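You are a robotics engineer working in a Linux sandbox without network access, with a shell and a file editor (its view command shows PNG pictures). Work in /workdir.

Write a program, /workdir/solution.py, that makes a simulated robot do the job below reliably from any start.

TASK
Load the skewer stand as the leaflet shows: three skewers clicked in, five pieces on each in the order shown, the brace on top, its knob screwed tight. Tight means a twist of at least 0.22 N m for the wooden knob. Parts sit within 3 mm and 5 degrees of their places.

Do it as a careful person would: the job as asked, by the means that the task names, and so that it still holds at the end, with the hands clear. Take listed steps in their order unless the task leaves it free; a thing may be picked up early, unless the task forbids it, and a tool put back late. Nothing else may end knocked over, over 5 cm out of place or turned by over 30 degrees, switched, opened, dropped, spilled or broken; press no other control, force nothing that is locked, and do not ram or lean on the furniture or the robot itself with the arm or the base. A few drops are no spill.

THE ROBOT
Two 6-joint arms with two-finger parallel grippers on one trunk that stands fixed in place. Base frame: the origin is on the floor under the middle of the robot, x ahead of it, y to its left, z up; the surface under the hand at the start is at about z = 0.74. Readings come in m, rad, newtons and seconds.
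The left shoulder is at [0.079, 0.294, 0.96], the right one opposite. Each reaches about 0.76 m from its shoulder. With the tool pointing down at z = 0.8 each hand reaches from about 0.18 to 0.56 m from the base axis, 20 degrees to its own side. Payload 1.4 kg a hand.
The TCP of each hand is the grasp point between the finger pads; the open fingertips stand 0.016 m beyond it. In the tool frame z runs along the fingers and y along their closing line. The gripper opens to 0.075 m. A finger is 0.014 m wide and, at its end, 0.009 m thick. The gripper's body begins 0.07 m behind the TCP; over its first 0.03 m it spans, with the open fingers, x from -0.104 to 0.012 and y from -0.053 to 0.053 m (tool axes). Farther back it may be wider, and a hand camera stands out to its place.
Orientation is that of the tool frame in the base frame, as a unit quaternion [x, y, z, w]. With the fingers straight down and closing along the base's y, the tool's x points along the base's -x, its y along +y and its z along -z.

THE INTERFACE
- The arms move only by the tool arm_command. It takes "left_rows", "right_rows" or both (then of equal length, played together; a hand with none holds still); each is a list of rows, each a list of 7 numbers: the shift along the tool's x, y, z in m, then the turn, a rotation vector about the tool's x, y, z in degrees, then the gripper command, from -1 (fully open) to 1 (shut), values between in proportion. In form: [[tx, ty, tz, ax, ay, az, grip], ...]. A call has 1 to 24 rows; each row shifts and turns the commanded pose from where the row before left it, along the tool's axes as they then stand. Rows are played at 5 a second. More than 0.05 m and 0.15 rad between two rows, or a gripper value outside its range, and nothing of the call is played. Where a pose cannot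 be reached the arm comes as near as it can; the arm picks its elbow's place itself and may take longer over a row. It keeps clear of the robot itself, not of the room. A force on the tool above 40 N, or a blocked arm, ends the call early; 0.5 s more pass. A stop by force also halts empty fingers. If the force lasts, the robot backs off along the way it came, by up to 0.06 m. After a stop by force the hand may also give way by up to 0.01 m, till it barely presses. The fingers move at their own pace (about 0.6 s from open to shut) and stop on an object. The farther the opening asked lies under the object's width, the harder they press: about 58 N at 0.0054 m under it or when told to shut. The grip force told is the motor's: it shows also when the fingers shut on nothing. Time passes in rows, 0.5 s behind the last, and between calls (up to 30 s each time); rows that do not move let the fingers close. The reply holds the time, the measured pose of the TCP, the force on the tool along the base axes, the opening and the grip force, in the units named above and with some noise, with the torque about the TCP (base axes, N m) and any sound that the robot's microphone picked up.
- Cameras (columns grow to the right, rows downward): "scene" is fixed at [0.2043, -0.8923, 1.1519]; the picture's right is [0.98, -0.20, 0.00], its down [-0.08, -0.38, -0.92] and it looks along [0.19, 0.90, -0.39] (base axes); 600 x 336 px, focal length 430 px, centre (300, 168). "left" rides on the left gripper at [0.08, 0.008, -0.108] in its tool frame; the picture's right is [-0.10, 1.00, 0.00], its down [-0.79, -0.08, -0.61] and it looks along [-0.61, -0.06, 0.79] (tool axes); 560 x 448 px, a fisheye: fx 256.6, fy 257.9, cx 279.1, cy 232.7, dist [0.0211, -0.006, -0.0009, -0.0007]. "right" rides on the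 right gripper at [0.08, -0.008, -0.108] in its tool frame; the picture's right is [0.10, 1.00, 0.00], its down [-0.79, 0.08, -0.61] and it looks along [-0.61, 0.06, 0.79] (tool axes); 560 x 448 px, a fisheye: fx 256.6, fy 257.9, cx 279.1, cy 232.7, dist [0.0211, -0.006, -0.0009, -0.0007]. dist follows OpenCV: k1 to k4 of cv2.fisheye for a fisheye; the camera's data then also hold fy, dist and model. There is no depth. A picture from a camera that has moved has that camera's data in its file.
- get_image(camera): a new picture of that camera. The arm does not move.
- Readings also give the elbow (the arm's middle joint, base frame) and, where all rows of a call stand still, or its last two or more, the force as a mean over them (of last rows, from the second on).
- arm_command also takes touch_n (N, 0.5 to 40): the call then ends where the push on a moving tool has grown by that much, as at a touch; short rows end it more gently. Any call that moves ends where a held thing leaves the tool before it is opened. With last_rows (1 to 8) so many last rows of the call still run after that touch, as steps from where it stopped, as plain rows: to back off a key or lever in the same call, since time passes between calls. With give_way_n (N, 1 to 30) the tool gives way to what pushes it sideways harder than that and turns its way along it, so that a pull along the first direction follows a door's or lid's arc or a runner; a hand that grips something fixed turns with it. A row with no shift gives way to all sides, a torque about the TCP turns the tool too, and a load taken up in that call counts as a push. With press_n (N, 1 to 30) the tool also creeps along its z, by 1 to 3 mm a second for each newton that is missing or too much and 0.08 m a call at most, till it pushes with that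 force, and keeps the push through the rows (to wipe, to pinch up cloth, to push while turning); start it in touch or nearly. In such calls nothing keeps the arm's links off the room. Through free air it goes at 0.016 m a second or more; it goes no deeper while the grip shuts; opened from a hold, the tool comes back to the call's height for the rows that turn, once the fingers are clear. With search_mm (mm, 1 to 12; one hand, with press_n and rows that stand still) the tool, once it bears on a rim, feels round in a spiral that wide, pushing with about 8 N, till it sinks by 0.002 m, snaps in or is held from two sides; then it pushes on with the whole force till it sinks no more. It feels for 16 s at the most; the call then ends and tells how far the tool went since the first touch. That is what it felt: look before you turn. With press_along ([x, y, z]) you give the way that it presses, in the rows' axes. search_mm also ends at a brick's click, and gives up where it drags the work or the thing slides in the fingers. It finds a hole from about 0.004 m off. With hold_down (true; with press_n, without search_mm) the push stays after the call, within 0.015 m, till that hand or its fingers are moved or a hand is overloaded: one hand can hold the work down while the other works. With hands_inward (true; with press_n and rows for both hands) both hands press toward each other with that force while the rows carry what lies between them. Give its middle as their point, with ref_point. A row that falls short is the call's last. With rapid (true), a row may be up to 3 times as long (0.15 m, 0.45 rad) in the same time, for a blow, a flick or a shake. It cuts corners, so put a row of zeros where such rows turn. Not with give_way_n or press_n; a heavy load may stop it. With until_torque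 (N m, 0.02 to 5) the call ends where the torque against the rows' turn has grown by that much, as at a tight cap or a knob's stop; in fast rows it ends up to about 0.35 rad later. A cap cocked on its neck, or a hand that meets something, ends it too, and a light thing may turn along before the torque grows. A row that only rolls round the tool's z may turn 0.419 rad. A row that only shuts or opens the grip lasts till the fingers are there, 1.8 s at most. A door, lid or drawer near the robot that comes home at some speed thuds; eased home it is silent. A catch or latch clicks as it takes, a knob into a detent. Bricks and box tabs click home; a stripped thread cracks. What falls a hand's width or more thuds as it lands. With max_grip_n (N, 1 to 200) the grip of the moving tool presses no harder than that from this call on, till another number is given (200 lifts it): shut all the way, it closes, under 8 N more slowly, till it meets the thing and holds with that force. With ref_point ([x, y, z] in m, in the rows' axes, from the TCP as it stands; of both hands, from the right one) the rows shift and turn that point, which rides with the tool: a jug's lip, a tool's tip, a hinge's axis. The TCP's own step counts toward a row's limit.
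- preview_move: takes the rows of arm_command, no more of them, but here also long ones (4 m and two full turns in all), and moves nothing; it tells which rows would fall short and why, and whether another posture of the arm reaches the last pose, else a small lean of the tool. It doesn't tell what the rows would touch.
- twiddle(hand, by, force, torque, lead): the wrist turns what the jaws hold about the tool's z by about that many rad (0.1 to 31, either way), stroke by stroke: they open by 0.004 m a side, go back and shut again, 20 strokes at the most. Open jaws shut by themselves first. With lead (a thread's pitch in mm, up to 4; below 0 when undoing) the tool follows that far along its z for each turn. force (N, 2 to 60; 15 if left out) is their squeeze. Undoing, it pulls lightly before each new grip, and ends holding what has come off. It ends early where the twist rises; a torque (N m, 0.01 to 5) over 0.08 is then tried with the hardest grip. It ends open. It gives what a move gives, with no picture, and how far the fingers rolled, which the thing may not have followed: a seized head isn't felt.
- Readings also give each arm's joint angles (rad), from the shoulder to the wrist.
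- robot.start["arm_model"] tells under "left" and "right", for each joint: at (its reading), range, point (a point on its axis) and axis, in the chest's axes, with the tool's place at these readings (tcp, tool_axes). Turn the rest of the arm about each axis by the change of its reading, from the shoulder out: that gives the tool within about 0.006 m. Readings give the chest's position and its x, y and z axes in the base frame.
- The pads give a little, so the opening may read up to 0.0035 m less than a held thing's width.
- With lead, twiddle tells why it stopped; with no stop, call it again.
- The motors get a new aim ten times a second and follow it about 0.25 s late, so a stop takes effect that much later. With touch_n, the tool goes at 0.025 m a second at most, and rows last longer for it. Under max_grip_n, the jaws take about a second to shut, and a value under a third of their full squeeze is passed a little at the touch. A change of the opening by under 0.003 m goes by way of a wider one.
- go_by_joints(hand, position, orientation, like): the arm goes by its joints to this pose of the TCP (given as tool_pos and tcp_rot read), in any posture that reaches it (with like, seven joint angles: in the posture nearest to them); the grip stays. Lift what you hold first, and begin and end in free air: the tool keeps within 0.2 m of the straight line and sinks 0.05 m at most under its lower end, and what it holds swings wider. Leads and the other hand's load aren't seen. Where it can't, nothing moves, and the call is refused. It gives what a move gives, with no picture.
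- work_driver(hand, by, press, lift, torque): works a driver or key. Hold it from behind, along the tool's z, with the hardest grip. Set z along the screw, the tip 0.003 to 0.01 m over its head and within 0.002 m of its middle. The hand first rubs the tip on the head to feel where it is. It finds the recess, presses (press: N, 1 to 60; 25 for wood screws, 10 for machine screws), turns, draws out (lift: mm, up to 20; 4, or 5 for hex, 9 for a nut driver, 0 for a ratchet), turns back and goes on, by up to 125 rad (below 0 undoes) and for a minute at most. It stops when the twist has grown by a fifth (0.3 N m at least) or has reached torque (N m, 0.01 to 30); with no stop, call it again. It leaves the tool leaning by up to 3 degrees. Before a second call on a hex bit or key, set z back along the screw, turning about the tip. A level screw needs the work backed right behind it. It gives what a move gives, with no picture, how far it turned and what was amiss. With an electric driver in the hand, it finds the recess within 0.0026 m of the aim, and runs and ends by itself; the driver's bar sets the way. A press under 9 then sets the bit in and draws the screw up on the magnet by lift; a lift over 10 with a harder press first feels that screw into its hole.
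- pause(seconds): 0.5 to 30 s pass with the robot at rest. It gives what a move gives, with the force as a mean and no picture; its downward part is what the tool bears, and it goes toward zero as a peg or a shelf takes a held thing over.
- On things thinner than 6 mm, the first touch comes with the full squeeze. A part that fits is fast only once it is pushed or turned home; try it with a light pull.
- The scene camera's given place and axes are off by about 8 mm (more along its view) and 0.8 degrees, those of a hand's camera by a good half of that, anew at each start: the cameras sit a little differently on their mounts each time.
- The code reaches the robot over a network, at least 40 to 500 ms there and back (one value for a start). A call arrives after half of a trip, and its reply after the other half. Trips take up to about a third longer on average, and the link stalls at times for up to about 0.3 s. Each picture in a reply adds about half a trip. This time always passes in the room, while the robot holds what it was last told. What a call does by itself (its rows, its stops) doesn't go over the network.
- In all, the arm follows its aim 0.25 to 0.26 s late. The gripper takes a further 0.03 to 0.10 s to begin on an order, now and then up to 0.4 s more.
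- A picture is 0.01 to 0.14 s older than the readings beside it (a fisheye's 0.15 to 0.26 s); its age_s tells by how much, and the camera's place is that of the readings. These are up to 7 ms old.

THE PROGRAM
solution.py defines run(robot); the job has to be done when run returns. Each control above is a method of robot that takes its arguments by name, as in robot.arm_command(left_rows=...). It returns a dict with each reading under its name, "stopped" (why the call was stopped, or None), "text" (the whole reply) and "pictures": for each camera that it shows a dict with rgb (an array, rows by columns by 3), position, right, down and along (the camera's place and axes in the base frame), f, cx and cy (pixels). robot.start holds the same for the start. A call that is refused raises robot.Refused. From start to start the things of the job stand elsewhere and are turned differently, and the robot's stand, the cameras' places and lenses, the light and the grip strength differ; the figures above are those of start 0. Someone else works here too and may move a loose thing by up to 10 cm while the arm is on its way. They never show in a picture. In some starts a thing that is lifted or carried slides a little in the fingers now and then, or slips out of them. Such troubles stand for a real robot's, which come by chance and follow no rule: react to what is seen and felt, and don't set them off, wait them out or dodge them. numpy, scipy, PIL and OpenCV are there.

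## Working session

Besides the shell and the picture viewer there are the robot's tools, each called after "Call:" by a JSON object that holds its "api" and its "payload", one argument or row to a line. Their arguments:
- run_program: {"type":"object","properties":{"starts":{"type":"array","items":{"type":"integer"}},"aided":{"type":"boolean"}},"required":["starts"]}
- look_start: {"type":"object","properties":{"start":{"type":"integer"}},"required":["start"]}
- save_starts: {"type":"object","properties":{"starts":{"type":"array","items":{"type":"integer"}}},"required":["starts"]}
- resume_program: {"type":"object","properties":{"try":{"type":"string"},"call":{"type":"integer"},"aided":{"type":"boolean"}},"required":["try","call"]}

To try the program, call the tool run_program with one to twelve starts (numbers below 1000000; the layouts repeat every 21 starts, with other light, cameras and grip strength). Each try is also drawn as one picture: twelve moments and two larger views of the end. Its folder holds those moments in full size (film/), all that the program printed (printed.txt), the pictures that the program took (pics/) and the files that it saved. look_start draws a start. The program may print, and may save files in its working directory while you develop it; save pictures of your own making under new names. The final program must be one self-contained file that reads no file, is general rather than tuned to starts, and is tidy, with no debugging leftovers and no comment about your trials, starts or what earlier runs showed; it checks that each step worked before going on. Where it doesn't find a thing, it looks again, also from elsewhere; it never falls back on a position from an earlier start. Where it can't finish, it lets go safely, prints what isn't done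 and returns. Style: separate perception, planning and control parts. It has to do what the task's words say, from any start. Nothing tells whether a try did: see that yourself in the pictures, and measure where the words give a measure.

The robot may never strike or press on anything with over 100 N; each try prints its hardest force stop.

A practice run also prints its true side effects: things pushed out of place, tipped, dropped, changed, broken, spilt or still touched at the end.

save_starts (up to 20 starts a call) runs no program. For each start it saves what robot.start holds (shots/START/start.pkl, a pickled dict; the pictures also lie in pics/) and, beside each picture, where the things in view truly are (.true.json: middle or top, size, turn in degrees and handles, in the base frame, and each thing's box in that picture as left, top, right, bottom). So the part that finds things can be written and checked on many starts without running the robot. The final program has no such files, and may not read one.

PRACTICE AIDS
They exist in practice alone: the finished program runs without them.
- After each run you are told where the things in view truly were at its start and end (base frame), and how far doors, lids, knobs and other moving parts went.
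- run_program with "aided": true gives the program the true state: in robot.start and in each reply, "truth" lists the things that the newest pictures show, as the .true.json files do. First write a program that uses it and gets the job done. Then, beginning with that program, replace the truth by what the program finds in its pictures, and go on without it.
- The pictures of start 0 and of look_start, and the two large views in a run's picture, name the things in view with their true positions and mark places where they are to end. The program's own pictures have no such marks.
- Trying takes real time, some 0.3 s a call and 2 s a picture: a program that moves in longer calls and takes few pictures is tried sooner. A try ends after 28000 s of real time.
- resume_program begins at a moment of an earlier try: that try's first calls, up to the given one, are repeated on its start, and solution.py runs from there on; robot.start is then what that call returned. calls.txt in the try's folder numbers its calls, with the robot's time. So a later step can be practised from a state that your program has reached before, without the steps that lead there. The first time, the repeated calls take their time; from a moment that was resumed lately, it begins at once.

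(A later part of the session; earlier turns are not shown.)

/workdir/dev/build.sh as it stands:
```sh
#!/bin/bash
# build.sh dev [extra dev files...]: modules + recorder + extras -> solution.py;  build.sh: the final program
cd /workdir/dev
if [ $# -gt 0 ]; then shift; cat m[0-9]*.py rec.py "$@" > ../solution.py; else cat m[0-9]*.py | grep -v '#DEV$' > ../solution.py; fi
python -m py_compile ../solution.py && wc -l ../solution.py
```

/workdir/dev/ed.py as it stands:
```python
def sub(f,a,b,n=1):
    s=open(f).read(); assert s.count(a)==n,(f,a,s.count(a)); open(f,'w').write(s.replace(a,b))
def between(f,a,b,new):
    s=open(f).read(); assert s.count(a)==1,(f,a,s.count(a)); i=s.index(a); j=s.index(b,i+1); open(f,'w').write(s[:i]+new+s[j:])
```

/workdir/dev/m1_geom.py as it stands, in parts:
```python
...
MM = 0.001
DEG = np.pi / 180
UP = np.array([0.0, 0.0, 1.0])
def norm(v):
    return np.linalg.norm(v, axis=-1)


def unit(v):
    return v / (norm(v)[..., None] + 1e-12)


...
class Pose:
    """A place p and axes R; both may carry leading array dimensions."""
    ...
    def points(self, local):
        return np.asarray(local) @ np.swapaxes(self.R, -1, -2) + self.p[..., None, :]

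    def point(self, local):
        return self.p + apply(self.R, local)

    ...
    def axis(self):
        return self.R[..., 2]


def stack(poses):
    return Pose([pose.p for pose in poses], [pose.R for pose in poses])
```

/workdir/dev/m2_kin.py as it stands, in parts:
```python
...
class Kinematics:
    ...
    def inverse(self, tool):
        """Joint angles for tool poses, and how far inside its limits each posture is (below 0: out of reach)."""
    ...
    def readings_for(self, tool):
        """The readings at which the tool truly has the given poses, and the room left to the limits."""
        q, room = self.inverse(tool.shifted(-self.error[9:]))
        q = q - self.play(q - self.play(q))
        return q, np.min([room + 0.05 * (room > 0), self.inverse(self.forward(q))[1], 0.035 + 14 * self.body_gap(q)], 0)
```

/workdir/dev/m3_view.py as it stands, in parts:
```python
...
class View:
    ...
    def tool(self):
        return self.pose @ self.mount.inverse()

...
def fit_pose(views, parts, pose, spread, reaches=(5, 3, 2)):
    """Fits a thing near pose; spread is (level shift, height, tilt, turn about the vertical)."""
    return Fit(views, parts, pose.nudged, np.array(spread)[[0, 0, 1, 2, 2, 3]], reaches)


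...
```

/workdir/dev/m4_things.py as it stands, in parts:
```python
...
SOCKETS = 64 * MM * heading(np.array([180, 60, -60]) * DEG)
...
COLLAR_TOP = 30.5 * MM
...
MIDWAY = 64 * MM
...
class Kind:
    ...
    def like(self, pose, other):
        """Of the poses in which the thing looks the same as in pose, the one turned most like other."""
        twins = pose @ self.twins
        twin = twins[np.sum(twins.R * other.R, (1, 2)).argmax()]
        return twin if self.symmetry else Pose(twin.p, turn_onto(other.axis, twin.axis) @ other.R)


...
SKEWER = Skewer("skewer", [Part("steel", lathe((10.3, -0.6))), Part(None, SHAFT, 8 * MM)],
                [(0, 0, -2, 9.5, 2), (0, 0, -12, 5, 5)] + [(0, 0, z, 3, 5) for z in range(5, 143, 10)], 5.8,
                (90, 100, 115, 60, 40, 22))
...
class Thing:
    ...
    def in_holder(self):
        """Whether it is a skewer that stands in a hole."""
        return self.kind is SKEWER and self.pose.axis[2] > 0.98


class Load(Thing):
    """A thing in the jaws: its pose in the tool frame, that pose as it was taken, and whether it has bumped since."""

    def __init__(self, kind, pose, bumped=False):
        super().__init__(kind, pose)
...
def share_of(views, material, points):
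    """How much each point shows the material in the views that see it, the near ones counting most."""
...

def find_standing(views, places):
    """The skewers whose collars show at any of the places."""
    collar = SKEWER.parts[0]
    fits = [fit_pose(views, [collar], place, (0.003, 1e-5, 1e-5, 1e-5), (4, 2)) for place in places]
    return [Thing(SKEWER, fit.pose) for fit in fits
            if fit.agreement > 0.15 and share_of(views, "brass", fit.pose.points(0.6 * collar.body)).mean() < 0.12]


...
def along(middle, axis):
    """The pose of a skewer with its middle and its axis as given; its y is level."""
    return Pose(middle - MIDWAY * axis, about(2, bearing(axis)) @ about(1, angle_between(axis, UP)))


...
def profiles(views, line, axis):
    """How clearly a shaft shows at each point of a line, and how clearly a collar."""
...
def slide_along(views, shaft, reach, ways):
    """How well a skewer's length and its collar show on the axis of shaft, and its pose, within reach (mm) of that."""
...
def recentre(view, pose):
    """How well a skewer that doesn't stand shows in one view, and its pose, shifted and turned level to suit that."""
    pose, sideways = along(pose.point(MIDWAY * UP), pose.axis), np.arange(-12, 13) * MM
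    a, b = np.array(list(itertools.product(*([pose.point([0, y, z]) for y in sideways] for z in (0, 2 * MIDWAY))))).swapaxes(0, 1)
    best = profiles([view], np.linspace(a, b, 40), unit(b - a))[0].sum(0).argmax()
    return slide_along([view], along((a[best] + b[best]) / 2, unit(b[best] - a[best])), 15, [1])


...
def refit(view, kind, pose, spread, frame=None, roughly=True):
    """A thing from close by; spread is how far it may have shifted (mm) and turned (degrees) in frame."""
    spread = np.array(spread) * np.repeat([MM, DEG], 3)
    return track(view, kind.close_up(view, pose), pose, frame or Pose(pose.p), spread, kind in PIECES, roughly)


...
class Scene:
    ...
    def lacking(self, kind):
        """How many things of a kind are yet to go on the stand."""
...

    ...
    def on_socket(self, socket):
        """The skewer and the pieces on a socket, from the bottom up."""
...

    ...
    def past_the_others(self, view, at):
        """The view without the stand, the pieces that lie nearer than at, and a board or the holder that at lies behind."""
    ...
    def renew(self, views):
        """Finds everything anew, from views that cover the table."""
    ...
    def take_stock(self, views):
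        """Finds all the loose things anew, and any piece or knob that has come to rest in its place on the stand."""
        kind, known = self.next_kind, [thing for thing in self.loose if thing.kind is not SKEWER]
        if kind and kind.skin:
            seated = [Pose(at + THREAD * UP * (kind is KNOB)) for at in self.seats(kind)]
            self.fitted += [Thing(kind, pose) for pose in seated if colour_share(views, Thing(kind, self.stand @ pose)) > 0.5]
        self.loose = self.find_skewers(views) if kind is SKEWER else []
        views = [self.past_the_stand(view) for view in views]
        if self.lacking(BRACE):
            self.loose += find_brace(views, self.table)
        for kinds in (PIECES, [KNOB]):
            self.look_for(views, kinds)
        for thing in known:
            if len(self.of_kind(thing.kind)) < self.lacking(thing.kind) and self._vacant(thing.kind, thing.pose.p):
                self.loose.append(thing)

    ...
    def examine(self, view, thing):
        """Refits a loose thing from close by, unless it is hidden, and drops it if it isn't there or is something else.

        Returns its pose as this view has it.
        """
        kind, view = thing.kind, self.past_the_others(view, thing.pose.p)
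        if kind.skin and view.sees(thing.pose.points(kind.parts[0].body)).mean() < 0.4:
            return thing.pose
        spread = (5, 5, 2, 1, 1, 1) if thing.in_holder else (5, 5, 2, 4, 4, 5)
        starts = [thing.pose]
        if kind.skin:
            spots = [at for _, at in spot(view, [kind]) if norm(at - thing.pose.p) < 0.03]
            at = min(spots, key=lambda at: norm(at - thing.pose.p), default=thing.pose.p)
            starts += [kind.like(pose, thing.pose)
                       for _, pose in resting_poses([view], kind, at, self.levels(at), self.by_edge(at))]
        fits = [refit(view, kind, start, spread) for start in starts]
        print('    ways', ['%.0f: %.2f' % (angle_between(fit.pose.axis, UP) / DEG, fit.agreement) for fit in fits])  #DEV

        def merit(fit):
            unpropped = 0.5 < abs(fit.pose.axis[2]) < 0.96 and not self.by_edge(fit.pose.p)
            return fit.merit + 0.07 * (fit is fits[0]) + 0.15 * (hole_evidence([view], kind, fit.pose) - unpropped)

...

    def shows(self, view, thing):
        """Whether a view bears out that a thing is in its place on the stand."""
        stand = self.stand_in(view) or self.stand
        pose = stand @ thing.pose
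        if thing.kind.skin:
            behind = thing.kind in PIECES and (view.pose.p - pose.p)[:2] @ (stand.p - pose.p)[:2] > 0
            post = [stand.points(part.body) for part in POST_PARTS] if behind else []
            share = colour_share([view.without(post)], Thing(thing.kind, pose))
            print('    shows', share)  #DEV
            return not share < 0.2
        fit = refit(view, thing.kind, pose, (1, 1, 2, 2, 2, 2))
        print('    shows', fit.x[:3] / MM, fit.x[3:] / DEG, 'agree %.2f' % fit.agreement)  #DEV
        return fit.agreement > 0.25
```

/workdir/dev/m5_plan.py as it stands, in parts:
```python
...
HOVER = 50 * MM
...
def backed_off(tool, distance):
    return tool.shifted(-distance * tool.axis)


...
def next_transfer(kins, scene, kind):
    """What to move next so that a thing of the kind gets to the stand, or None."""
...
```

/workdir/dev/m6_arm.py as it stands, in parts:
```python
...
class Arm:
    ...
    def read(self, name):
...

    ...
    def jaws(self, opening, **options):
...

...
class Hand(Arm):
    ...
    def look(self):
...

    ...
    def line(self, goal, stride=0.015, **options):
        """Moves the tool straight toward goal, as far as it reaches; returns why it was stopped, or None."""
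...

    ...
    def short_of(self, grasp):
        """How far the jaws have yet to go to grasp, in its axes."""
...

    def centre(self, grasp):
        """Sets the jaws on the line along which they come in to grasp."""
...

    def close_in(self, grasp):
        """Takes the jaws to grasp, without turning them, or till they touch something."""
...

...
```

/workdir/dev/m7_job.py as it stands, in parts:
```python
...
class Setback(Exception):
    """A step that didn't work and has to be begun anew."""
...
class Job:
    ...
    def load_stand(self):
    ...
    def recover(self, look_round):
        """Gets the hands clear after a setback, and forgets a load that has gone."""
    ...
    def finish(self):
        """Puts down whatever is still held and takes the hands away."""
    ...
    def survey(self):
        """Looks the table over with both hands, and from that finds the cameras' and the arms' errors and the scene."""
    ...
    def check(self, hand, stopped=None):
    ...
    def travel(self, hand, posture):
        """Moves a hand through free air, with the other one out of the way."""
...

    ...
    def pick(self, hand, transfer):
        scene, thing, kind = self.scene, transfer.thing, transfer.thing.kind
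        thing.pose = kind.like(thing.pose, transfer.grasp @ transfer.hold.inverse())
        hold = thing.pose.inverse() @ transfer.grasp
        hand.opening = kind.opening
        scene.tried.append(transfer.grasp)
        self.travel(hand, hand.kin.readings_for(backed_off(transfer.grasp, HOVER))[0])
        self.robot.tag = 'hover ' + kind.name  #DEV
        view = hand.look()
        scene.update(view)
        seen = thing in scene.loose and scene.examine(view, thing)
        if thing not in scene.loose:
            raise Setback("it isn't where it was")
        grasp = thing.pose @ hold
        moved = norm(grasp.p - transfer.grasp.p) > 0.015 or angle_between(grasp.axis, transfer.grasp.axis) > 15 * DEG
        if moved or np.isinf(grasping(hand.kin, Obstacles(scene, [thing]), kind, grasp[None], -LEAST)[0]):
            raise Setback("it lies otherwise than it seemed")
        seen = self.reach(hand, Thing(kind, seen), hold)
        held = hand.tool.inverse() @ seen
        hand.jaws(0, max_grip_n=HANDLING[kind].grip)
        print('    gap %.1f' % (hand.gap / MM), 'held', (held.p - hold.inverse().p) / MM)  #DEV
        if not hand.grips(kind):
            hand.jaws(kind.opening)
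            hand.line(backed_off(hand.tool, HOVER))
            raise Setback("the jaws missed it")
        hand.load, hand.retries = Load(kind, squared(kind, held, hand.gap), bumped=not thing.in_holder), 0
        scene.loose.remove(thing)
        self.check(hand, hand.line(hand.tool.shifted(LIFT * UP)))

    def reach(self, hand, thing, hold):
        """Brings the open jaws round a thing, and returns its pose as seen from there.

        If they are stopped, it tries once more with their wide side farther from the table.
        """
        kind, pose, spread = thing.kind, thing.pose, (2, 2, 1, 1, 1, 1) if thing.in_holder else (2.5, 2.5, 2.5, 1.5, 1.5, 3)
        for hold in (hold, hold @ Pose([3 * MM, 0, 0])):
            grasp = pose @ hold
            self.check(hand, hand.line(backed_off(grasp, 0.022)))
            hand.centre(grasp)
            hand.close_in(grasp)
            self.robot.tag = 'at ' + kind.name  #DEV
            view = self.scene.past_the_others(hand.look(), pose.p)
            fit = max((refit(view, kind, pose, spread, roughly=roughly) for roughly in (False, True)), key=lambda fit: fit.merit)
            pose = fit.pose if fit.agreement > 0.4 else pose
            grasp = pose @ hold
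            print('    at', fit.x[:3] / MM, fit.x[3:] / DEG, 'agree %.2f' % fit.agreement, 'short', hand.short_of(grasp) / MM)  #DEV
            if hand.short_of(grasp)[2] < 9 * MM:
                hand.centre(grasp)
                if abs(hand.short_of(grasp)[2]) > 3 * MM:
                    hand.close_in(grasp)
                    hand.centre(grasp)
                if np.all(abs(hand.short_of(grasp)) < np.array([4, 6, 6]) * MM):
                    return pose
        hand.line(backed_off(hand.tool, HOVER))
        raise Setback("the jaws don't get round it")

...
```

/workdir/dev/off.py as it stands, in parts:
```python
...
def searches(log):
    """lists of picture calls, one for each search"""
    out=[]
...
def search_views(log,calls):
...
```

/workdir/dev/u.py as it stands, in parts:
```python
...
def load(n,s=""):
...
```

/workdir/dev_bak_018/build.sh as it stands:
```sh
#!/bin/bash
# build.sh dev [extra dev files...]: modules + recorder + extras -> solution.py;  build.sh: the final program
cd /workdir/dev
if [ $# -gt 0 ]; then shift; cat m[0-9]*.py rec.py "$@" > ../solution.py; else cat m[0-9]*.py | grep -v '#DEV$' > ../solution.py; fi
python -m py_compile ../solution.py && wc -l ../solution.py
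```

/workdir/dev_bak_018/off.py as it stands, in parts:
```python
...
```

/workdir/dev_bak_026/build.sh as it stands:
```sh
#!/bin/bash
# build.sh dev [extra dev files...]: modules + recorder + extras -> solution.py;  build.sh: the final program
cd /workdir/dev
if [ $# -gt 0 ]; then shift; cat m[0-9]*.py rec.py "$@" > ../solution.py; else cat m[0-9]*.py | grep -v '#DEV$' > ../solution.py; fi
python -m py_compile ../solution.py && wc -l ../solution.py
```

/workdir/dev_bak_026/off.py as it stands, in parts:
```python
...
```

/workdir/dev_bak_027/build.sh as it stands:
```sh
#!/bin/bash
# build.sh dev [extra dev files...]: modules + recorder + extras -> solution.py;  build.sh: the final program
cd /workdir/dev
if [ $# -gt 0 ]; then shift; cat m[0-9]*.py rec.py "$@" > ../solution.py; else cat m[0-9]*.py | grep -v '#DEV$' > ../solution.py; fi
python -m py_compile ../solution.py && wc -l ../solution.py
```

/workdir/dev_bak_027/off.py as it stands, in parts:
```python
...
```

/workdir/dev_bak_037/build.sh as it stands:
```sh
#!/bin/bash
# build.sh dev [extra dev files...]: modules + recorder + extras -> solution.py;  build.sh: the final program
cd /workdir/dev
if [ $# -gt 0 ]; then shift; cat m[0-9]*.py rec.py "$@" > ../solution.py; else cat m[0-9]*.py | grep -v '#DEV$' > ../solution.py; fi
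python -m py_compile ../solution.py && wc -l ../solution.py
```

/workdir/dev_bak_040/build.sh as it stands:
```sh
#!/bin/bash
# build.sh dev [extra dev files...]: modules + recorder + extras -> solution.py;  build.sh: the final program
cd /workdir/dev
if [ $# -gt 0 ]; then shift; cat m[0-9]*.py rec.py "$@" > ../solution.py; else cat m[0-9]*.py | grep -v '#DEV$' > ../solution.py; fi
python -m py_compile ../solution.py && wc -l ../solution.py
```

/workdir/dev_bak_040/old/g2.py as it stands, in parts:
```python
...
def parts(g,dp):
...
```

```bash
cd /workdir/dev; cat > _e.py <<'EOF'
from ed import *
f='m4_things.py'
sub(f,'''        return self.kind is SKEWER and self.pose.axis[2] > 0.98

''','''        return self.kind is SKEWER and self.pose.axis[2] > 0.98

    @property
    def fallen(self):
        return self.kind is SKEWER and not self.in_holder

''')
sub(f,'''    pose, sideways = along(pose.point(MIDWAY * UP), pose.axis), np.arange(-12, 13) * MM
    a, b = np.array(list(itertools.product(*([pose.point([0, y, z]) for y in sideways] for z in (0, 2 * MIDWAY))))).swapaxes(0, 1)
    best = profiles([view], np.linspace(a, b, 40), unit(b - a))[0].sum(0).argmax()
    return slide_along([view], along((a[best] + b[best]) / 2, unit(b[best] - a[best])), 15, [1])
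''','''    shifts = np.mgrid[-12:13, -12:13].reshape(2, -1, 1) * MM
    a, b = pose.points(np.outer([0, 2 * MIDWAY], UP))[:, None] + shifts * unit(np.cross(UP, pose.axis))
    best = np.argmax(profiles([view], np.linspace(a, b, 40), unit(b - a))[0].mean(0) - 10 * abs(shifts).sum((0, 2)))
    clarity, found = slide_along([view], along((a[best] + b[best]) / 2, unit(b[best] - a[best])), 15, [1])
    print('    recentre', (found.p - pose.p) / MM, 'clarity %.2f' % clarity)  #DEV
    return clarity, SKEWER.like(found, pose)
''')
sub(f,'''            return thing.pose
        spread = (5, 5, 2, 1, 1, 1) if''','''            return thing.pose
        if thing.fallen:
            clarity, thing.pose = recentre(view, thing.pose)
            if clarity < 1:
                self.loose.remove(thing)
            return thing.pose
        spread = (5, 5, 2, 1, 1, 1) if''')
sub(f,'''    def shows(self, view, thing):''','''    def between_jaws(self, view, thing):
        """The pose of a thing that the open jaws stand round, as a view has it if it shows it well."""
        view = self.past_the_others(view, thing.pose.p)
        if thing.fallen:
            clarity, pose = recentre(view, thing.pose)
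            return pose if clarity > 2 else thing.pose
        spread = (2, 2, 1, 1, 1, 1) if thing.in_holder else (2.5, 2.5, 2.5, 1.5, 1.5, 3)
        fit = max((refit(view, thing.kind, thing.pose, spread, roughly=roughly) for roughly in (False, True)),
                  key=lambda fit: fit.merit)
        print('    at', fit.x[:3] / MM, fit.x[3:] / DEG, 'agree %.2f' % fit.agreement)  #DEV
        return fit.pose if fit.agreement > 0.4 else thing.pose

    def shows(self, view, thing):''')
f='m7_job.py'
between(f,'''        kind, pose, spread = thing.kind, thing.pose, (2, 2''','''        hand.line(backed_off(hand.tool, HOVER))
        raise Setback("the jaws don't get round it")''','''        slack = np.array([6, 6, 12] if thing.fallen else [4, 6, 6]) * MM
        for hold in (hold, hold @ Pose([3 * MM, 0, 0])):
            grasp = thing.pose @ hold
            self.check(hand, hand.line(backed_off(grasp, 0.022)))
            hand.centre(grasp)
            hand.close_in(grasp)
            self.robot.tag = 'at ' + thing.kind.name  #DEV
            thing = Thing(thing.kind, self.scene.between_jaws(hand.look(), thing))
            grasp = thing.pose @ hold
            print('    short', hand.short_of(grasp) / MM, hand.read('contact_force'))  #DEV
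            if hand.short_of(grasp)[2] < slack[2] + 3 * MM:
                hand.centre(grasp)
                if abs(hand.short_of(grasp)[2]) > 3 * MM:
                    hand.close_in(grasp)
                    hand.centre(grasp)
                if np.all(abs(hand.short_of(grasp)) < slack):
                    return thing.pose
''')
# fitted skewers must still show
sub('m4_things.py','''        kind, known = self.next_kind, [thing for thing in self.loose if thing.kind is not SKEWER]
''','''        bare = [stack[0] for stack in map(self.on_socket, range(3)) if len(stack) == 1]
        gone = [thing for thing in bare if not find_standing(views, [self.stand @ thing.pose])]
        self.fitted = [thing for thing in self.fitted if thing not in gone]
        kind, known = self.next_kind, [thing for thing in self.loose if thing.kind is not SKEWER]
''')
EOF
python3 _e.py; python3 t93.py 42 436 "[127,131,452,457]"; cat mkcache.py; ls cache; ls ../runs | tail -40
```

```text
127 hover skewer [ 424.554 -196.259  757.52 ] [-0.944 -0.304  0.131]
      ways ['3.33 -11']
    recentre [10.413  3.35  -1.159] clarity 3.33
      ways ['0.43 -15']
    recentre [12.796  8.809 -1.576] clarity 0.43
    [10.413  3.35  -1.159] clarity 3.33 decoy 0.43
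131 at skewer [ 432.737 -201.     760.093] [-0.947 -0.299  0.114]
      ways ['3.66 5']
    recentre [-8.12   8.502  0.574] clarity 3.66
      ways ['-0.27 9']
    recentre [-8.531 -2.692  0.99 ] clarity -0.27
    [-8.12   8.502  0.574] clarity 3.66 decoy -0.27
452 hover skewer [386.461 153.152 760.254] [-0.499 -0.865 -0.052]
      ways ['2.62 2']
    recentre [-0.986 -1.739 -0.11 ] clarity 2.62
      ways ['0.89 -9']
    recentre [1.703 9.37  0.494] clarity 0.89
    [-0.986 -1.739 -0.11 ] clarity 2.62 decoy 0.89
457 at skewer [387.081 151.101 758.692] [-0.513 -0.858 -0.042]
      ways ['2.14 15']
    recentre [ -9.607 -11.713  -0.825] clarity 2.14
      ways ['1.67 5']
    recentre [-2.562 -4.285 -0.275] clarity 1.67
    [ -9.607 -11.713  -0.825] clarity 2.14 decoy 1.67
from off import *
import sys
for r,s,idx in eval(sys.argv[1]):
    log=load(r,s);G=searches(log)
    for i in idx:
        job,V=search_views(log,G[i]);S=job.scene
        import io,contextlib
        with contextlib.redirect_stdout(io.StringIO()): S.renew(V)
        pickle.dump(([(v.pose.p,v.pose.R) for v in V],enc(S.__dict__)),open('cache/search_%d_%d_%d.pkl'%(r,s,i),'wb'))
at.pkl
colours.pkl
ex_new.pkl
ex_old.pkl
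ihc.pkl
inhand.pkl
inhand2.pkl
prev2.pkl
reach.pkl
scene_0.pkl
scene_11.pkl
scene_14.pkl
scene_2.pkl
scene_7.pkl
search_19_7_0.pkl
search_41_424_0.pkl
search_41_424_1.pkl
search_41_424_2.pkl
search_41_436_0.pkl
search_41_436_1.pkl
search_41_436_2.pkl
search_41_438_0.pkl
search_41_438_1.pkl
search_41_438_2.pkl
search_43_436_0.pkl
search_43_436_1.pkl
search_43_436_2.pkl
search_43_436_3.pkl
sk_436.pkl
sk_438.pkl
sk_7.pkl
skins.pkl
stock_a.pkl
stock_b.pkl
stock_c.pkl
wood.pkl
034_start215
034_start216
034_start219
034_start220
034_start221
034_start46
035_start211
035_start221
036_start221
037_start222
037_start223
037_start226
037_start227
037_start228
037_start229
038_start0
039_start210
039_start219
039_start223
039_start229
040_start300
040_start301
040_start302
040_start303
040_start304
040_start305
040_start308
040_start309
041_start421
041_start422
041_start423
041_start424
041_start425
041_start432
041_start436
041_start437
041_start438
041_start440
042_start436
043_start436
```

View /workdir/v/a.png

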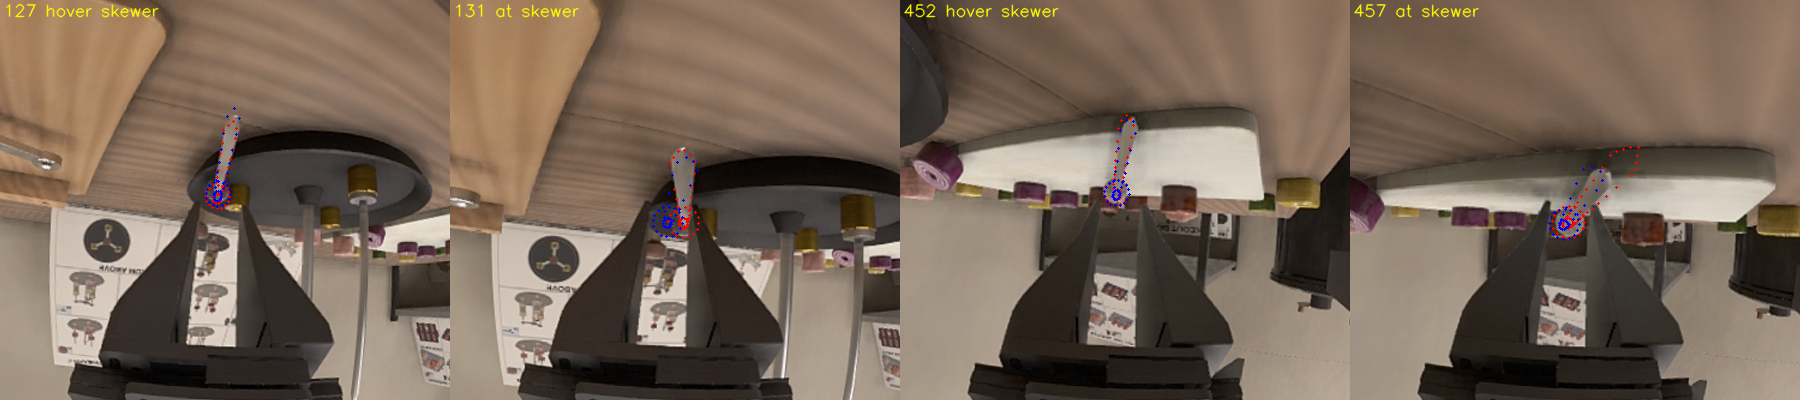

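```bash
cd /workdir/dev; cat > _a.py <<'EOF'
from off import *
import glob,io,contextlib,re
n=0
for d in sorted(glob.glob('../runs/0[34]*')):
    r,s=map(int,re.findall(r'(\d+)_start(\d+)',d)[0])
    if r<33: continue
    try: txt=open(d+'/printed.txt').read()
    except: continue
    if 'search' not in txt: continue
    try: log=load(r,s)
    except Exception as e: continue
    for g in searches(log)[:3]:
        try: job,V=search_views(log,g)
        except Exception as e: print(r,s,'err',e);break
        S=job.scene
        bare=[st[0] for st in map(S.on_socket,range(3)) if len(st)==1]
        if not bare: continue
        with contextlib.redirect_stdout(io.StringIO()):
            S.take_stock=lambda v:None
            S.renew(V)
        out=[]
        for at in SOCKETS:
            st=S.on_socket(int(np.argmin(norm(SOCKETS-at))))
            if len(st)>1: continue
            fit=fit_pose(V,[SKEWER.parts[0]],S.stand@Pose(at+COLLAR_TOP*UP),(0.003,1e-5,1e-5,1e-5),(4,2))
            out.append('%s a%.2f b%.2f'%('in' if st else 'empty',fit.agreement,share_of(V,'brass',fit.pose.points(0.6*SKEWER.parts[0].body)).mean()))
        print(r,s,g[0],out,flush=True)
EOF
time timeout 560 python3 _a.py
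```

```text
39 210 124 ['in a0.71 b0.00', 'in a0.63 b0.00', 'in a0.02 b0.00']
41 436 68 ['empty a0.01 b0.83', 'empty a0.04 b0.39', 'in a0.68 b0.00']
41 436 117 ['empty a0.00 b0.86', 'in a0.62 b0.00', 'in a0.63 b0.00']
41 436 143 ['empty a0.01 b0.60', 'in a0.55 b0.00', 'in a0.67 b0.00']
41 438 812 ['empty a0.13 b0.40', 'in a0.59 b0.00', 'in a0.69 b0.00']
41 438 838 ['empty a0.11 b0.32', 'in a0.50 b0.00', 'in a0.56 b0.00']
42 436 68 ['empty a0.00 b0.80', 'empty a0.02 b0.41', 'in a0.05 b0.70']
43 436 68 ['empty a0.01 b0.83', 'empty a0.03 b0.42', 'in a0.06 b0.65']
43 436 129 ['in a0.60 b0.00', 'empty a0.03 b0.73', 'in a0.08 b0.41']
43 436 166 ['in a0.60 b0.00', 'empty a0.03 b0.30', 'in a0.14 b0.34']
real	1m10.401s
user	1m16.831s
sys	0m1.441s
```

```bash
cd /workdir/dev; cat > _e.py <<'EOF'
from ed import *
f='m4_things.py'
sub(f,'''        bare = [stack[0] for stack in map(self.on_socket, range(3)) if len(stack) == 1]
        gone = [thing for thing in bare if not find_standing(views, [self.stand @ thing.pose])]
        self.fitted = [thing for thing in self.fitted if thing not in gone]
''','''        for stack in map(self.on_socket, range(len(SOCKETS))):
            if len(stack) == 1 and brassiness(views, self.stand @ stack[0].pose) > 0.25:
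                self.fitted.remove(stack[0])
''')
sub(f,'''def find_standing(views, places):''','''def brassiness(views, pose):
    """How much brass shows where the collar of a skewer at pose would hide its socket."""
    return share_of(views, "brass", pose.points(0.6 * SKEWER.parts[0].body)).mean()


def find_standing(views, places):''')
sub(f,'''    collar = SKEWER.parts[0]
    fits = [fit_pose(views, [collar], place, (0.003, 1e-5, 1e-5, 1e-5), (4, 2)) for place in places]
    return [Thing(SKEWER, fit.pose) for fit in fits
            if fit.agreement > 0.15 and share_of(views, "brass", fit.pose.points(0.6 * collar.body)).mean() < 0.12]
''','''    fits = [fit_pose(views, SKEWER.parts[:1], place, (0.003, 1e-5, 1e-5, 1e-5), (4, 2)) for place in places]
    return [Thing(SKEWER, fit.pose) for fit in fits if fit.agreement > 0.15 and brassiness(views, fit.pose) < 0.12]
''')
EOF
python3 _e.py; cat res.sh; cat x_drop.py; cat x_res.py; ./res.sh 041_start436 66 skewer
```

```text
#!/bin/bash
# res.sh folder call kind
cd /workdir/dev; echo "RES_=('$1',$2,'$3')" > _res.py; ./build.sh dev _res.py x_res.py
def main(robot):
    job=resumed(robot,'018_start7',24);S=job.scene
    for k,where in enumerate(([0.50,-0.30,0.86],[0.47,-0.07,0.80],[0.40,-0.25,0.90])):
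        tr=next_transfer(job.kins,S,SKEWER);h=job.hands[tr.side];job.pick(h,tr)
        p=h.tool@h.load.pose
        if k==0: h.line(h.tool.shifted(np.array([-0.02,0.02,0.03])))
        else: job.travel(h,h.kin.readings_for(Pose(where,p.R)@h.load.pose.inverse())[0])
        h.load=None;h.jaws(0.02);robot.pause(seconds=2);robot.tag='dropped';h.look()
    job.search()
def main(robot):
    folder,call,upto=RES_
    job=resumed(robot,folder,call)
    for h in job.hands.values(): h.__dict__.setdefault('retries',0)
    class Done(Exception): pass
    adv=job.advance
    def advance():
        if upto and not job.scene.lacking(KINDS_[upto]): raise Done()
        adv()
    job.advance=advance
    try:
        job.recover(True);job.load_stand()
    except Done: print('DONE with',upto)
    except Setback as s: print('Giving up',s)
    job.finish()
2692 ../solution.py
```

Call:
{"api": "resume_program", "payload": {
  "try": "041_start436",
  "call": 66
}}

```text
start 436: the program ran to its end; ended at 345 s after 166 calls; force stops 0; side effects: none; picture: runs/044_start436/film.png
truly, at the start (base frame, m): skewer stand middle [0.413, -0.118, 0.831], turned -91.0 degrees; three-armed brace middle [0.339, -0.378, 0.773], turned -99.0 degrees; red onion piece middle [0.503, 0.165, 0.759], turned 98.0 degrees; red onion piece middle [0.474, 0.036, 0.757], turned 46.0 degrees; red onion piece middle [0.503, 0.226, 0.759], turned 153.0 degrees; pork cube middle [0.367, 0.267, 0.759], turned -64.0 degrees; pork cube middle [0.546, 0.053, 0.763], turned -123.0 degrees; pork cube middle [0.553, -0.014, 0.753], turned 2.0 degrees; pickle chunk middle [0.276, 0.273, 0.749], turned -110.0 degrees; pickle chunk middle [0.641, 0.255, 0.749], turned 62.0 degrees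; pickle chunk middle [0.505, 0.293, 0.749], turned 66.0 degrees; smoked sausage chunk middle [0.431, 0.201, 0.761], turned -35.0 degrees; smoked sausage chunk middle [0.347, 0.188, 0.761], turned -68.0 degrees; smoked sausage chunk middle [0.447, 0.315, 0.751], turned -78.0 degrees; pineapple chunk middle [0.631, 0.173, 0.75], turned 102.0 degrees; pineapple chunk middle [0.244, 0.188, 0.75], turned -153.0 degrees
truly, at the end (base frame, m): skewer stand middle [0.413, -0.118, 0.831], turned -91.0 degrees; three-armed brace middle [0.339, -0.379, 0.773], turned -97.0 degrees; red onion piece middle [0.505, 0.166, 0.759], turned 98.0 degrees; red onion piece middle [0.475, 0.036, 0.757], turned 46.0 degrees; red onion piece middle [0.505, 0.227, 0.759], turned 153.0 degrees; pork cube middle [0.368, 0.267, 0.759], turned -64.0 degrees; pork cube middle [0.548, 0.054, 0.763], turned -123.0 degrees; pork cube middle [0.553, -0.014, 0.753], turned 2.0 degrees; pickle chunk middle [0.276, 0.273, 0.749], turned -110.0 degrees; pickle chunk middle [0.641, 0.255, 0.749], turned 62.0 degrees; pickle chunk middle [0.505, 0.293, 0.749], turned 66.0 degrees; smoked sausage chunk middle [0.433, 0.202, 0.761], turned -35.0 degrees; smoked sausage chunk middle [0.349, 0.188, 0.761], turned -68.0 degrees; smoked sausage chunk middle [0.447, 0.315, 0.751], turned -78.0 degrees; pineapple chunk middle [0.631, 0.173, 0.75], turned 102.0 degrees; pineapple chunk middle [0.244, 0.188, 0.75], turned -153.0 degrees
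4
    new sausage [341.73 189.81 763.46] tilt 0 score 1.12 4
    new pineapple [624.48 174.69 749.42] tilt 0 score 1.10 4
    new pineapple [237.08 189.03 751.81] tilt 0 score 1.09 4
    new pickle [632.55 256.44 749.06] tilt 0 score 1.08 4
    new pork [539.81  57.15 764.59] tilt 0 score 1.07 4
    new pickle [269.27 274.54 750.08] tilt 0 score 1.04 4
    new onion [467.77  38.76 756.72] tilt 27 score 1.02 4
    new onion [497.32 167.76 760.19] tilt 0 score 1.01 4
    new pickle [497.42 294.73 748.43] tilt 0 score 1.01 4
    new onion [497.76 228.57 759.21] tilt 0 score 1.01 4
    new pork [545.24 -11.74 753.19] tilt 0 score 0.95 4
    new pork [360.12 269.02 759.81] tilt 22 score 1.01 3
    new sausage [439.41 316.96 751.12] tilt 0 score 0.83 4
    new knob [ 570.51 -171.35  766.6 ] tilt 0 score 0.95 4
search 207 12 {'skewer': 1, 'onion': 3, 'pork': 3, 'pickle': 3, 'sausage': 3, 'pineapple': 3, 'brace': 1, 'knob': 1}
[207 292s] skewer right [ 302.76 -594.4   750.1 ] to [ 342.51 -114.49  770.51] cost 3.90 tilt 29 hold 64
      ways ['3.45 -4']
    recentre [-1.64 -4.75  0.2 ] clarity 3.45
      ways ['2.70 1']
    recentre [ 1.39 -0.26 -0.05] clarity 2.70
    short [0.25 1.   7.99] [4.7 1.8 7.3]
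    gap 4.7 held [0.26 1.92 7.19]
    in hand [-2.42  0.23 -0.16] [ 0.22 -0.67  0.04] agree 0.66
    stand [-5.61  2.78 -1.43] [ 0.77  0.63 -0.25] agree 0.42
    miss [2.76 2.34] height 45.1 lean 1.6
      aim [ 2.33 -1.12] twist 0.0 height 9.8
      aim [-2.24 -0.73] twist 0.0 height 10.8
      aim [-2.36 -0.65] twist 0.0 height 10.4
      aim [1.56 1.16] twist 0.0 height 7.7
      aim [-0.63  0.34] twist 0.0 height 9.6
    in hand [-2.01  0.26 -1.1 ] [ 0.28 -0.6   0.05] agree 0.67
    stand [ 0.85  3.46 -0.65] [ 0.79  0.56 -0.12] agree 0.64
    miss [6.15 1.85] height 8.9 lean 0.4
      aim [6.15 1.85] twist 0.0 height 8.9
      aim [ 0.02 -0.67] twist 0.0 height 13.3
    in hand [-2.13  0.24 -0.93] [0.26 0.61 0.07] agree 0.80
    stand [ 0.8   2.69 -1.66] [ 0.73  0.64 -0.55] agree 0.71
    miss [ 0.05 -0.78] height 14.2 lean 1.6
      aim [ 0.05 -0.78] twist 0.0 height 14.2
    dipped 1.6 off [0.37 3.44] F [-1.7 -2.4  4.8]
    > 228 heard: snap
    > 228 stopped in row 4 (right hand): the force on the tool changed by as much as was asked; the commanded pose now l
    lowered 12.3 of 28.0 off [3.52 7.66] F [ 0.6 -0.1 -0.9] gap 4.7
    stand [2.03 2.14 0.43] [0.9  0.41 0.72] agree 0.64
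    shows [-0.26  0.08 -0.47] [ 2.32 -0.5   0.09] agree 0.68
DONE with skewer
```

```bash
cd /workdir; grep -vE "^    (new|ways|fallen|follow)|^      ways" runs/044_start436/printed.txt | cut -c1-170 | head -120
```

```text
    > 80 heard: thud
search 91 12 {'skewer': 2, 'onion': 3, 'pork': 3, 'pickle': 3, 'sausage': 3, 'pineapple': 3, 'brace': 1, 'knob': 1}
[91 122s] skewer right [ 485.37 -456.02  774.5 ] to [ 438.09 -172.12  770.51] cost 0.08 tilt 10 hold 10
    examine [-3.16 -0.74  1.2 ] tilt 1 agree 0.71
    at [-2.38 -2.06  0.92] [-0.57  0.69  0.05] agree 0.82
    short [-0.87 -0.59 -1.35] [ 0.2 -0.5  0.4]
    gap 4.9 held [-0.39 -2.26 -1.46]
    in hand [-0.04 -0.61 -1.98] [-0.48  0.03  0.03] agree 0.92
    stand [0.69 0.34 1.48] [-0.18 -0.07  0.02] agree 0.83
    miss [3.23 0.43] height 37.6 lean 0.9
      aim [2.94 2.72] twist 0.0 height 6.0
      aim [ 0.06 -2.04] twist 0.0 height 7.8
      aim [ 0.4  -0.17] twist 0.0 height 8.2
    in hand [-0.24 -0.53 -1.28] [-0.35 -0.05  0.02] agree 0.91
    stand [ 1.74 -0.68  1.18] [-0.19  0.08 -0.1 ] agree 0.84
    miss [ 1.16 -1.54] height 8.0 lean 0.3
      aim [ 1.16 -1.54] twist 0.0 height 8.0
      aim [-1.32 -0.22] twist 0.0 height 9.0
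      aim [-0.8  -0.36] twist 0.0 height 10.2
      aim [-0.03 -0.95] twist 0.0 height 10.9
      aim [-1.1  -0.46] twist 0.0 height 12.7
      aim [-0.71 -1.17] twist 0.0 height 15.6
    dipped -2.4 off [4.14 0.53] F [-0.3 -0.5  2.8]
    lowered 0.1 of 28.0 off [3.08 2.84] F [-1.8 -1.1 16. ] gap 4.9
    lowered 1.6 of 28.0 off [3.64 0.37] F [-3.1  0.2 22.3] gap 4.9
    in hand [ 0.24 -0.04 -0.19] [-0.14  0.08  0.02] agree 0.91
    stand [ 1.23 -0.38  2.43] [-0.23  0.02 -0.16] agree 0.83
    miss [-7.67 -2.01] height 14.6 lean 4.0
      aim [-6.82 -1.84] twist 0.0 height 16.0
      aim [ 1.55 -0.31] twist 0.0 height 15.8
    in hand [ 0.06 -0.   -0.05] [-0.01  0.05  0.  ] agree 0.93
    stand [ 1.04 -0.44  0.87] [-0.14  0.15 -0.14] agree 0.84
    miss [ 1.31 -0.58] height 17.4 lean 0.2
      aim [1.39 1.08] twist 0.0 height 6.9
      aim [1.54 0.7 ] twist 0.0 height 6.9
      aim [0.54 0.38] twist 0.0 height 6.9
    in hand [ 0.16  0.   -0.15] [0.04 0.01 0.02] agree 0.93
    stand [ 1.07 -0.93  0.66] [-0.26  0.21 -0.14] agree 0.84
    miss [ 0.69 -0.02] height 7.1 lean 0.1
      aim [ 0.69 -0.02] twist 0.0 height 7.1
    dipped 6.4 off [-0.58  0.05] F [-0.2  0.5  0.7]
    > 126 heard: snap
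    lowered 14.3 of 28.0 off [-0.64  0.87] F [ 1.7  0.3 11. ] gap 4.9
    stand [ 1.26 -1.08  0.78] [-0.23  0.16 -0.26] agree 0.81
    shows [-0.13 -0.   -0.39] [ 0.08 -0.07  0.06] agree 0.77
[129 180s] skewer right [ 424.62 -196.48  755.42] to [386.46 153.15 760.32] cost 5.04 tilt 7 hold -77
    recentre [ 8.52  2.73 -0.95] clarity 3.37
    recentre [11.36  3.64 -1.26] clarity 3.39
    short [-12.06   0.04   3.64] [-0.9  0.5  0.2]
    gap 4.3 held [-1.77 -0.02  6.47]
    in hand [58.18  1.36 66.53] [ 0.8   1.7  -0.23] agree 0.25
    set down [-1.25 -1.8  -1.27]
[144 209s] skewer left [386.46 153.15 760.25] to [440.34 -61.29 770.51] cost 3.93 tilt 29 hold 64
    recentre [ -3.72 -14.    -0.73] clarity 2.09
    recentre [ -6.15 -10.28  -0.63] clarity 1.91
    short [-1.68 -0.64  7.7 ] [-3.  -3.   5.6]
    gap 4.5 held [-2.48 -2.5  10.26]
    in hand [-9.39  0.47 -2.76] [ 0.33  0.32 -0.01] agree 0.62
    stand [ 1.86 -0.44  1.21] [-0.3   0.14  0.2 ] agree 0.72
    miss [ 15.52 -18.75] height 44.6 lean 0.2
      aim [-0.56  0.16] twist 0.0 height 9.8
    in hand [-10.56   7.39  11.21] [ 3.02 -1.42  0.3 ] agree 0.44
    stand [-0.87 -3.8   0.18] [-0.4   0.09 -0.25] agree 0.68
    miss [-2.88 -3.43] height 10.9 lean 0.3
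      aim [-2.88 -3.43] twist 0.0 height 10.9
      aim [-1.48 -0.63] twist 0.0 height 12.0
      aim [0.58 1.1 ] twist 0.0 height 11.9
      aim [-0.74 -0.98] twist 0.0 height 11.4
      aim [-0.17 -0.41] twist 0.0 height 11.5
    in hand [-10.75   1.06  16.92] [-0.13 -2.41  0.12] agree 0.45
    stand [ 0.06 -2.15  1.01] [-0.3   0.04  0.03] agree 0.71
    miss [0.46 1.36] height 10.5 lean 1.4
      aim [0.46 1.36] twist 0.0 height 10.5
      aim [ 0.07 -2.48] twist 0.0 height 8.6
      aim [0.62 0.19] twist 0.0 height 9.9
    dipped 2.7 off [ 0.87 -0.9 ] F [-0.2 -0.6  0.4]
    lowered 13.7 of 28.0 off [11.23 -8.52] F [ 0.9  0.2 -0.1] gap 4.5
    lowered 14.2 of 28.0 off [ 10.48 -10.11] F [ 0.2 -0.4  0.6] gap 4.5
    in hand [ 0.84 -0.15 -5.61] [-0.05  3.38 -0.03] agree 0.83
    stand [ 2.47 -0.78  1.53] [-0.35  0.04 -0.  ] agree 0.66
    miss [-6.62  6.37] height 10.3 lean 3.0
      aim [-2.58  0.53] twist 0.0 height 9.8
      aim [-0.68 -0.4 ] twist 0.0 height 7.5
    in hand [ 0.91 -0.15 -6.04] [-0.08  4.22 -0.01] agree 0.82
    stand [ 0.81 -2.17  1.09] [-0.37  0.12 -0.08] agree 0.69
    miss [-1.74 -2.28] height 8.1 lean 1.1
      aim [-1.74 -2.28] twist 0.0 height 8.1
      aim [-0.41  0.18] twist 0.0 height 8.8
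    dipped -0.5 off [ 2.71 -2.24] F [-0.7 -1.4  0.7]
    > 179 heard: snap
    lowered 15.5 of 28.0 off [ 5.1  -4.48] F [-3.4  2.5  4.8] gap 4.5
    stand [ 2.7  -1.64  1.64] [-0.33  0.   -1.6 ] agree 0.65
    shows [ 0.27 -0.52 -0.72] [ 0.98  1.31 -0.08] agree 0.64
Setback with the skewer: it isn't to be seen
search 207 12 {'skewer': 1, 'onion': 3, 'pork': 3, 'pickle': 3, 'sausage': 3, 'pineapple': 3, 'brace': 1, 'knob': 1}
[207 292s] skewer right [ 302.76 -594.4   750.1 ] to [ 342.51 -114.49  770.51] cost 3.90 tilt 29 hold 64
    recentre [-1.64 -4.75  0.2 ] clarity 3.45
    recentre [ 1.39 -0.26 -0.05] clarity 2.70
    short [0.25 1.   7.99] [4.7 1.8 7.3]
    gap 4.7 held [0.26 1.92 7.19]
    in hand [-2.42  0.23 -0.16] [ 0.22 -0.67  0.04] agree 0.66
    stand [-5.61  2.78 -1.43] [ 0.77  0.63 -0.25] agree 0.42
    miss [2.76 2.34] height 45.1 lean 1.6
      aim [ 2.33 -1.12] twist 0.0 height 9.8
      aim [-2.24 -0.73] twist 0.0 height 10.8
      aim [-2.36 -0.65] twist 0.0 height 10.4
      aim [1.56 1.16] twist 0.0 height 7.7
      aim [-0.63  0.34] twist 0.0 height 9.6
    in hand [-2.01  0.26 -1.1 ] [ 0.28 -0.6   0.05] agree 0.67
    stand [ 0.85  3.46 -0.65] [ 0.79  0.56 -0.12] agree 0.64
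    miss [6.15 1.85] height 8.9 lean 0.4
      aim [6.15 1.85] twist 0.0 height 8.9
      aim [ 0.02 -0.67] twist 0.0 height 13.3
    in hand [-2.13  0.24 -0.93] [0.26 0.61 0.07] agree 0.80
    stand [ 0.8   2.69 -1.66] [ 0.73  0.64 -0.55] agree 0.71
    miss [ 0.05 -0.78] height 14.2 lean 1.6
      aim [ 0.05 -0.78] twist 0.0 height 14.2
    dipped 1.6 off [0.37 3.44] F [-1.7 -2.4  4.8]
    > 228 heard: snap
    > 228 stopped in row 4 (right hand): the force on the tool changed by as much as was asked; the commanded pose now l
```

```bash
cd /workdir; grep -nE "^\[|Setback|survey|search|heard|left the tool" runs/041_start438/printed.txt | head -20 | cut -c1-150; cd dev; cat > x_drop.py <<'EOF'
def main(robot):
    job=Job(robot);job.survey();S=job.scene
    rng=np.random.default_rng(int(abs(S.stand.p[0]*1e6)))
    for k in range(2):
        tr=next_transfer(job.kins,S,SKEWER);h=job.hands[tr.side];job.pick(h,tr)
        p=h.tool@h.load.pose
        f=rng.uniform(0.15,1.0)
        where=(1-f)*p.p+f*tr.end.p;where[2]=rng.uniform(0.83,0.88)
        try: job.travel(h,h.kin.readings_for(Pose(where,p.R)@h.load.pose.inverse())[0])
        except Setback as s: print('drop travel',s)
        print('DROP at',(h.tool@h.load.pose).p/MM)
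        h.load=None;h.jaws(0.02);robot.pause(seconds=2)
    class Done(Exception): pass
    adv=job.advance
    def advance():
        if not job.scene.lacking(SKEWER): raise Done()
        adv()
    job.advance=advance
    try:
        job.recover(True);job.load_stand()
    except Done: print('DONE with skewers')
    except Setback as s: print('Giving up',s)
    job.finish()
EOF
./build.sh dev x_drop.py
```

```text
18:survey 24 stand [468.53 -73.88 740.  ] {'skewer': 3, 'onion': 3, 'pork': 3, 'pickle': 3, 'sausage': 3, 'pineapple': 3, 'brace': 1, 'knob': 1}
19:[24 33s] skewer right [ 546.33 -279.87  774.5 ] to [ 500.02 -129.6   770.5 ] cost 0.14 tilt 18 hold 18
83:Setback with the skewer: out of reach
210:Setback with the skewer: it doesn't go on
304:Setback with the skewer: it doesn't go on
396:Setback with the skewer: it doesn't go on
515:Setback with the skewer: it doesn't go on
553:Setback with the skewer: out of reach
563:Setback with the skewer: out of reach
669:Setback with the skewer: it doesn't go on
745:Setback with the skewer: it doesn't go on
835:    > 701 stopped in row 5 (right hand): the held thing left the tool; the commanded pose is now the measured one
836:Setback with the skewer: it doesn't go on
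854:search 727 12 {'skewer': 3, 'onion': 3, 'pork': 3, 'pickle': 3, 'sausage': 3, 'pineapple': 3, 'brace': 1, 'knob': 1}
855:[727 966s] skewer right [ 567.44 -361.08  774.5 ] to [ 500.14 -129.14  770.5 ] cost 0.98 tilt 30 hold -30
877:    > 756 heard: snap
881:[759 1024s] skewer right [ 552.33 -308.01  774.5 ] to [500.86 -18.29 770.5 ] cost 1.10 tilt 48 hold 48
898:    > 777 heard: snap
900:    > 779 heard: pop
938:    > 804 heard: snap
2699 ../solution.py
```

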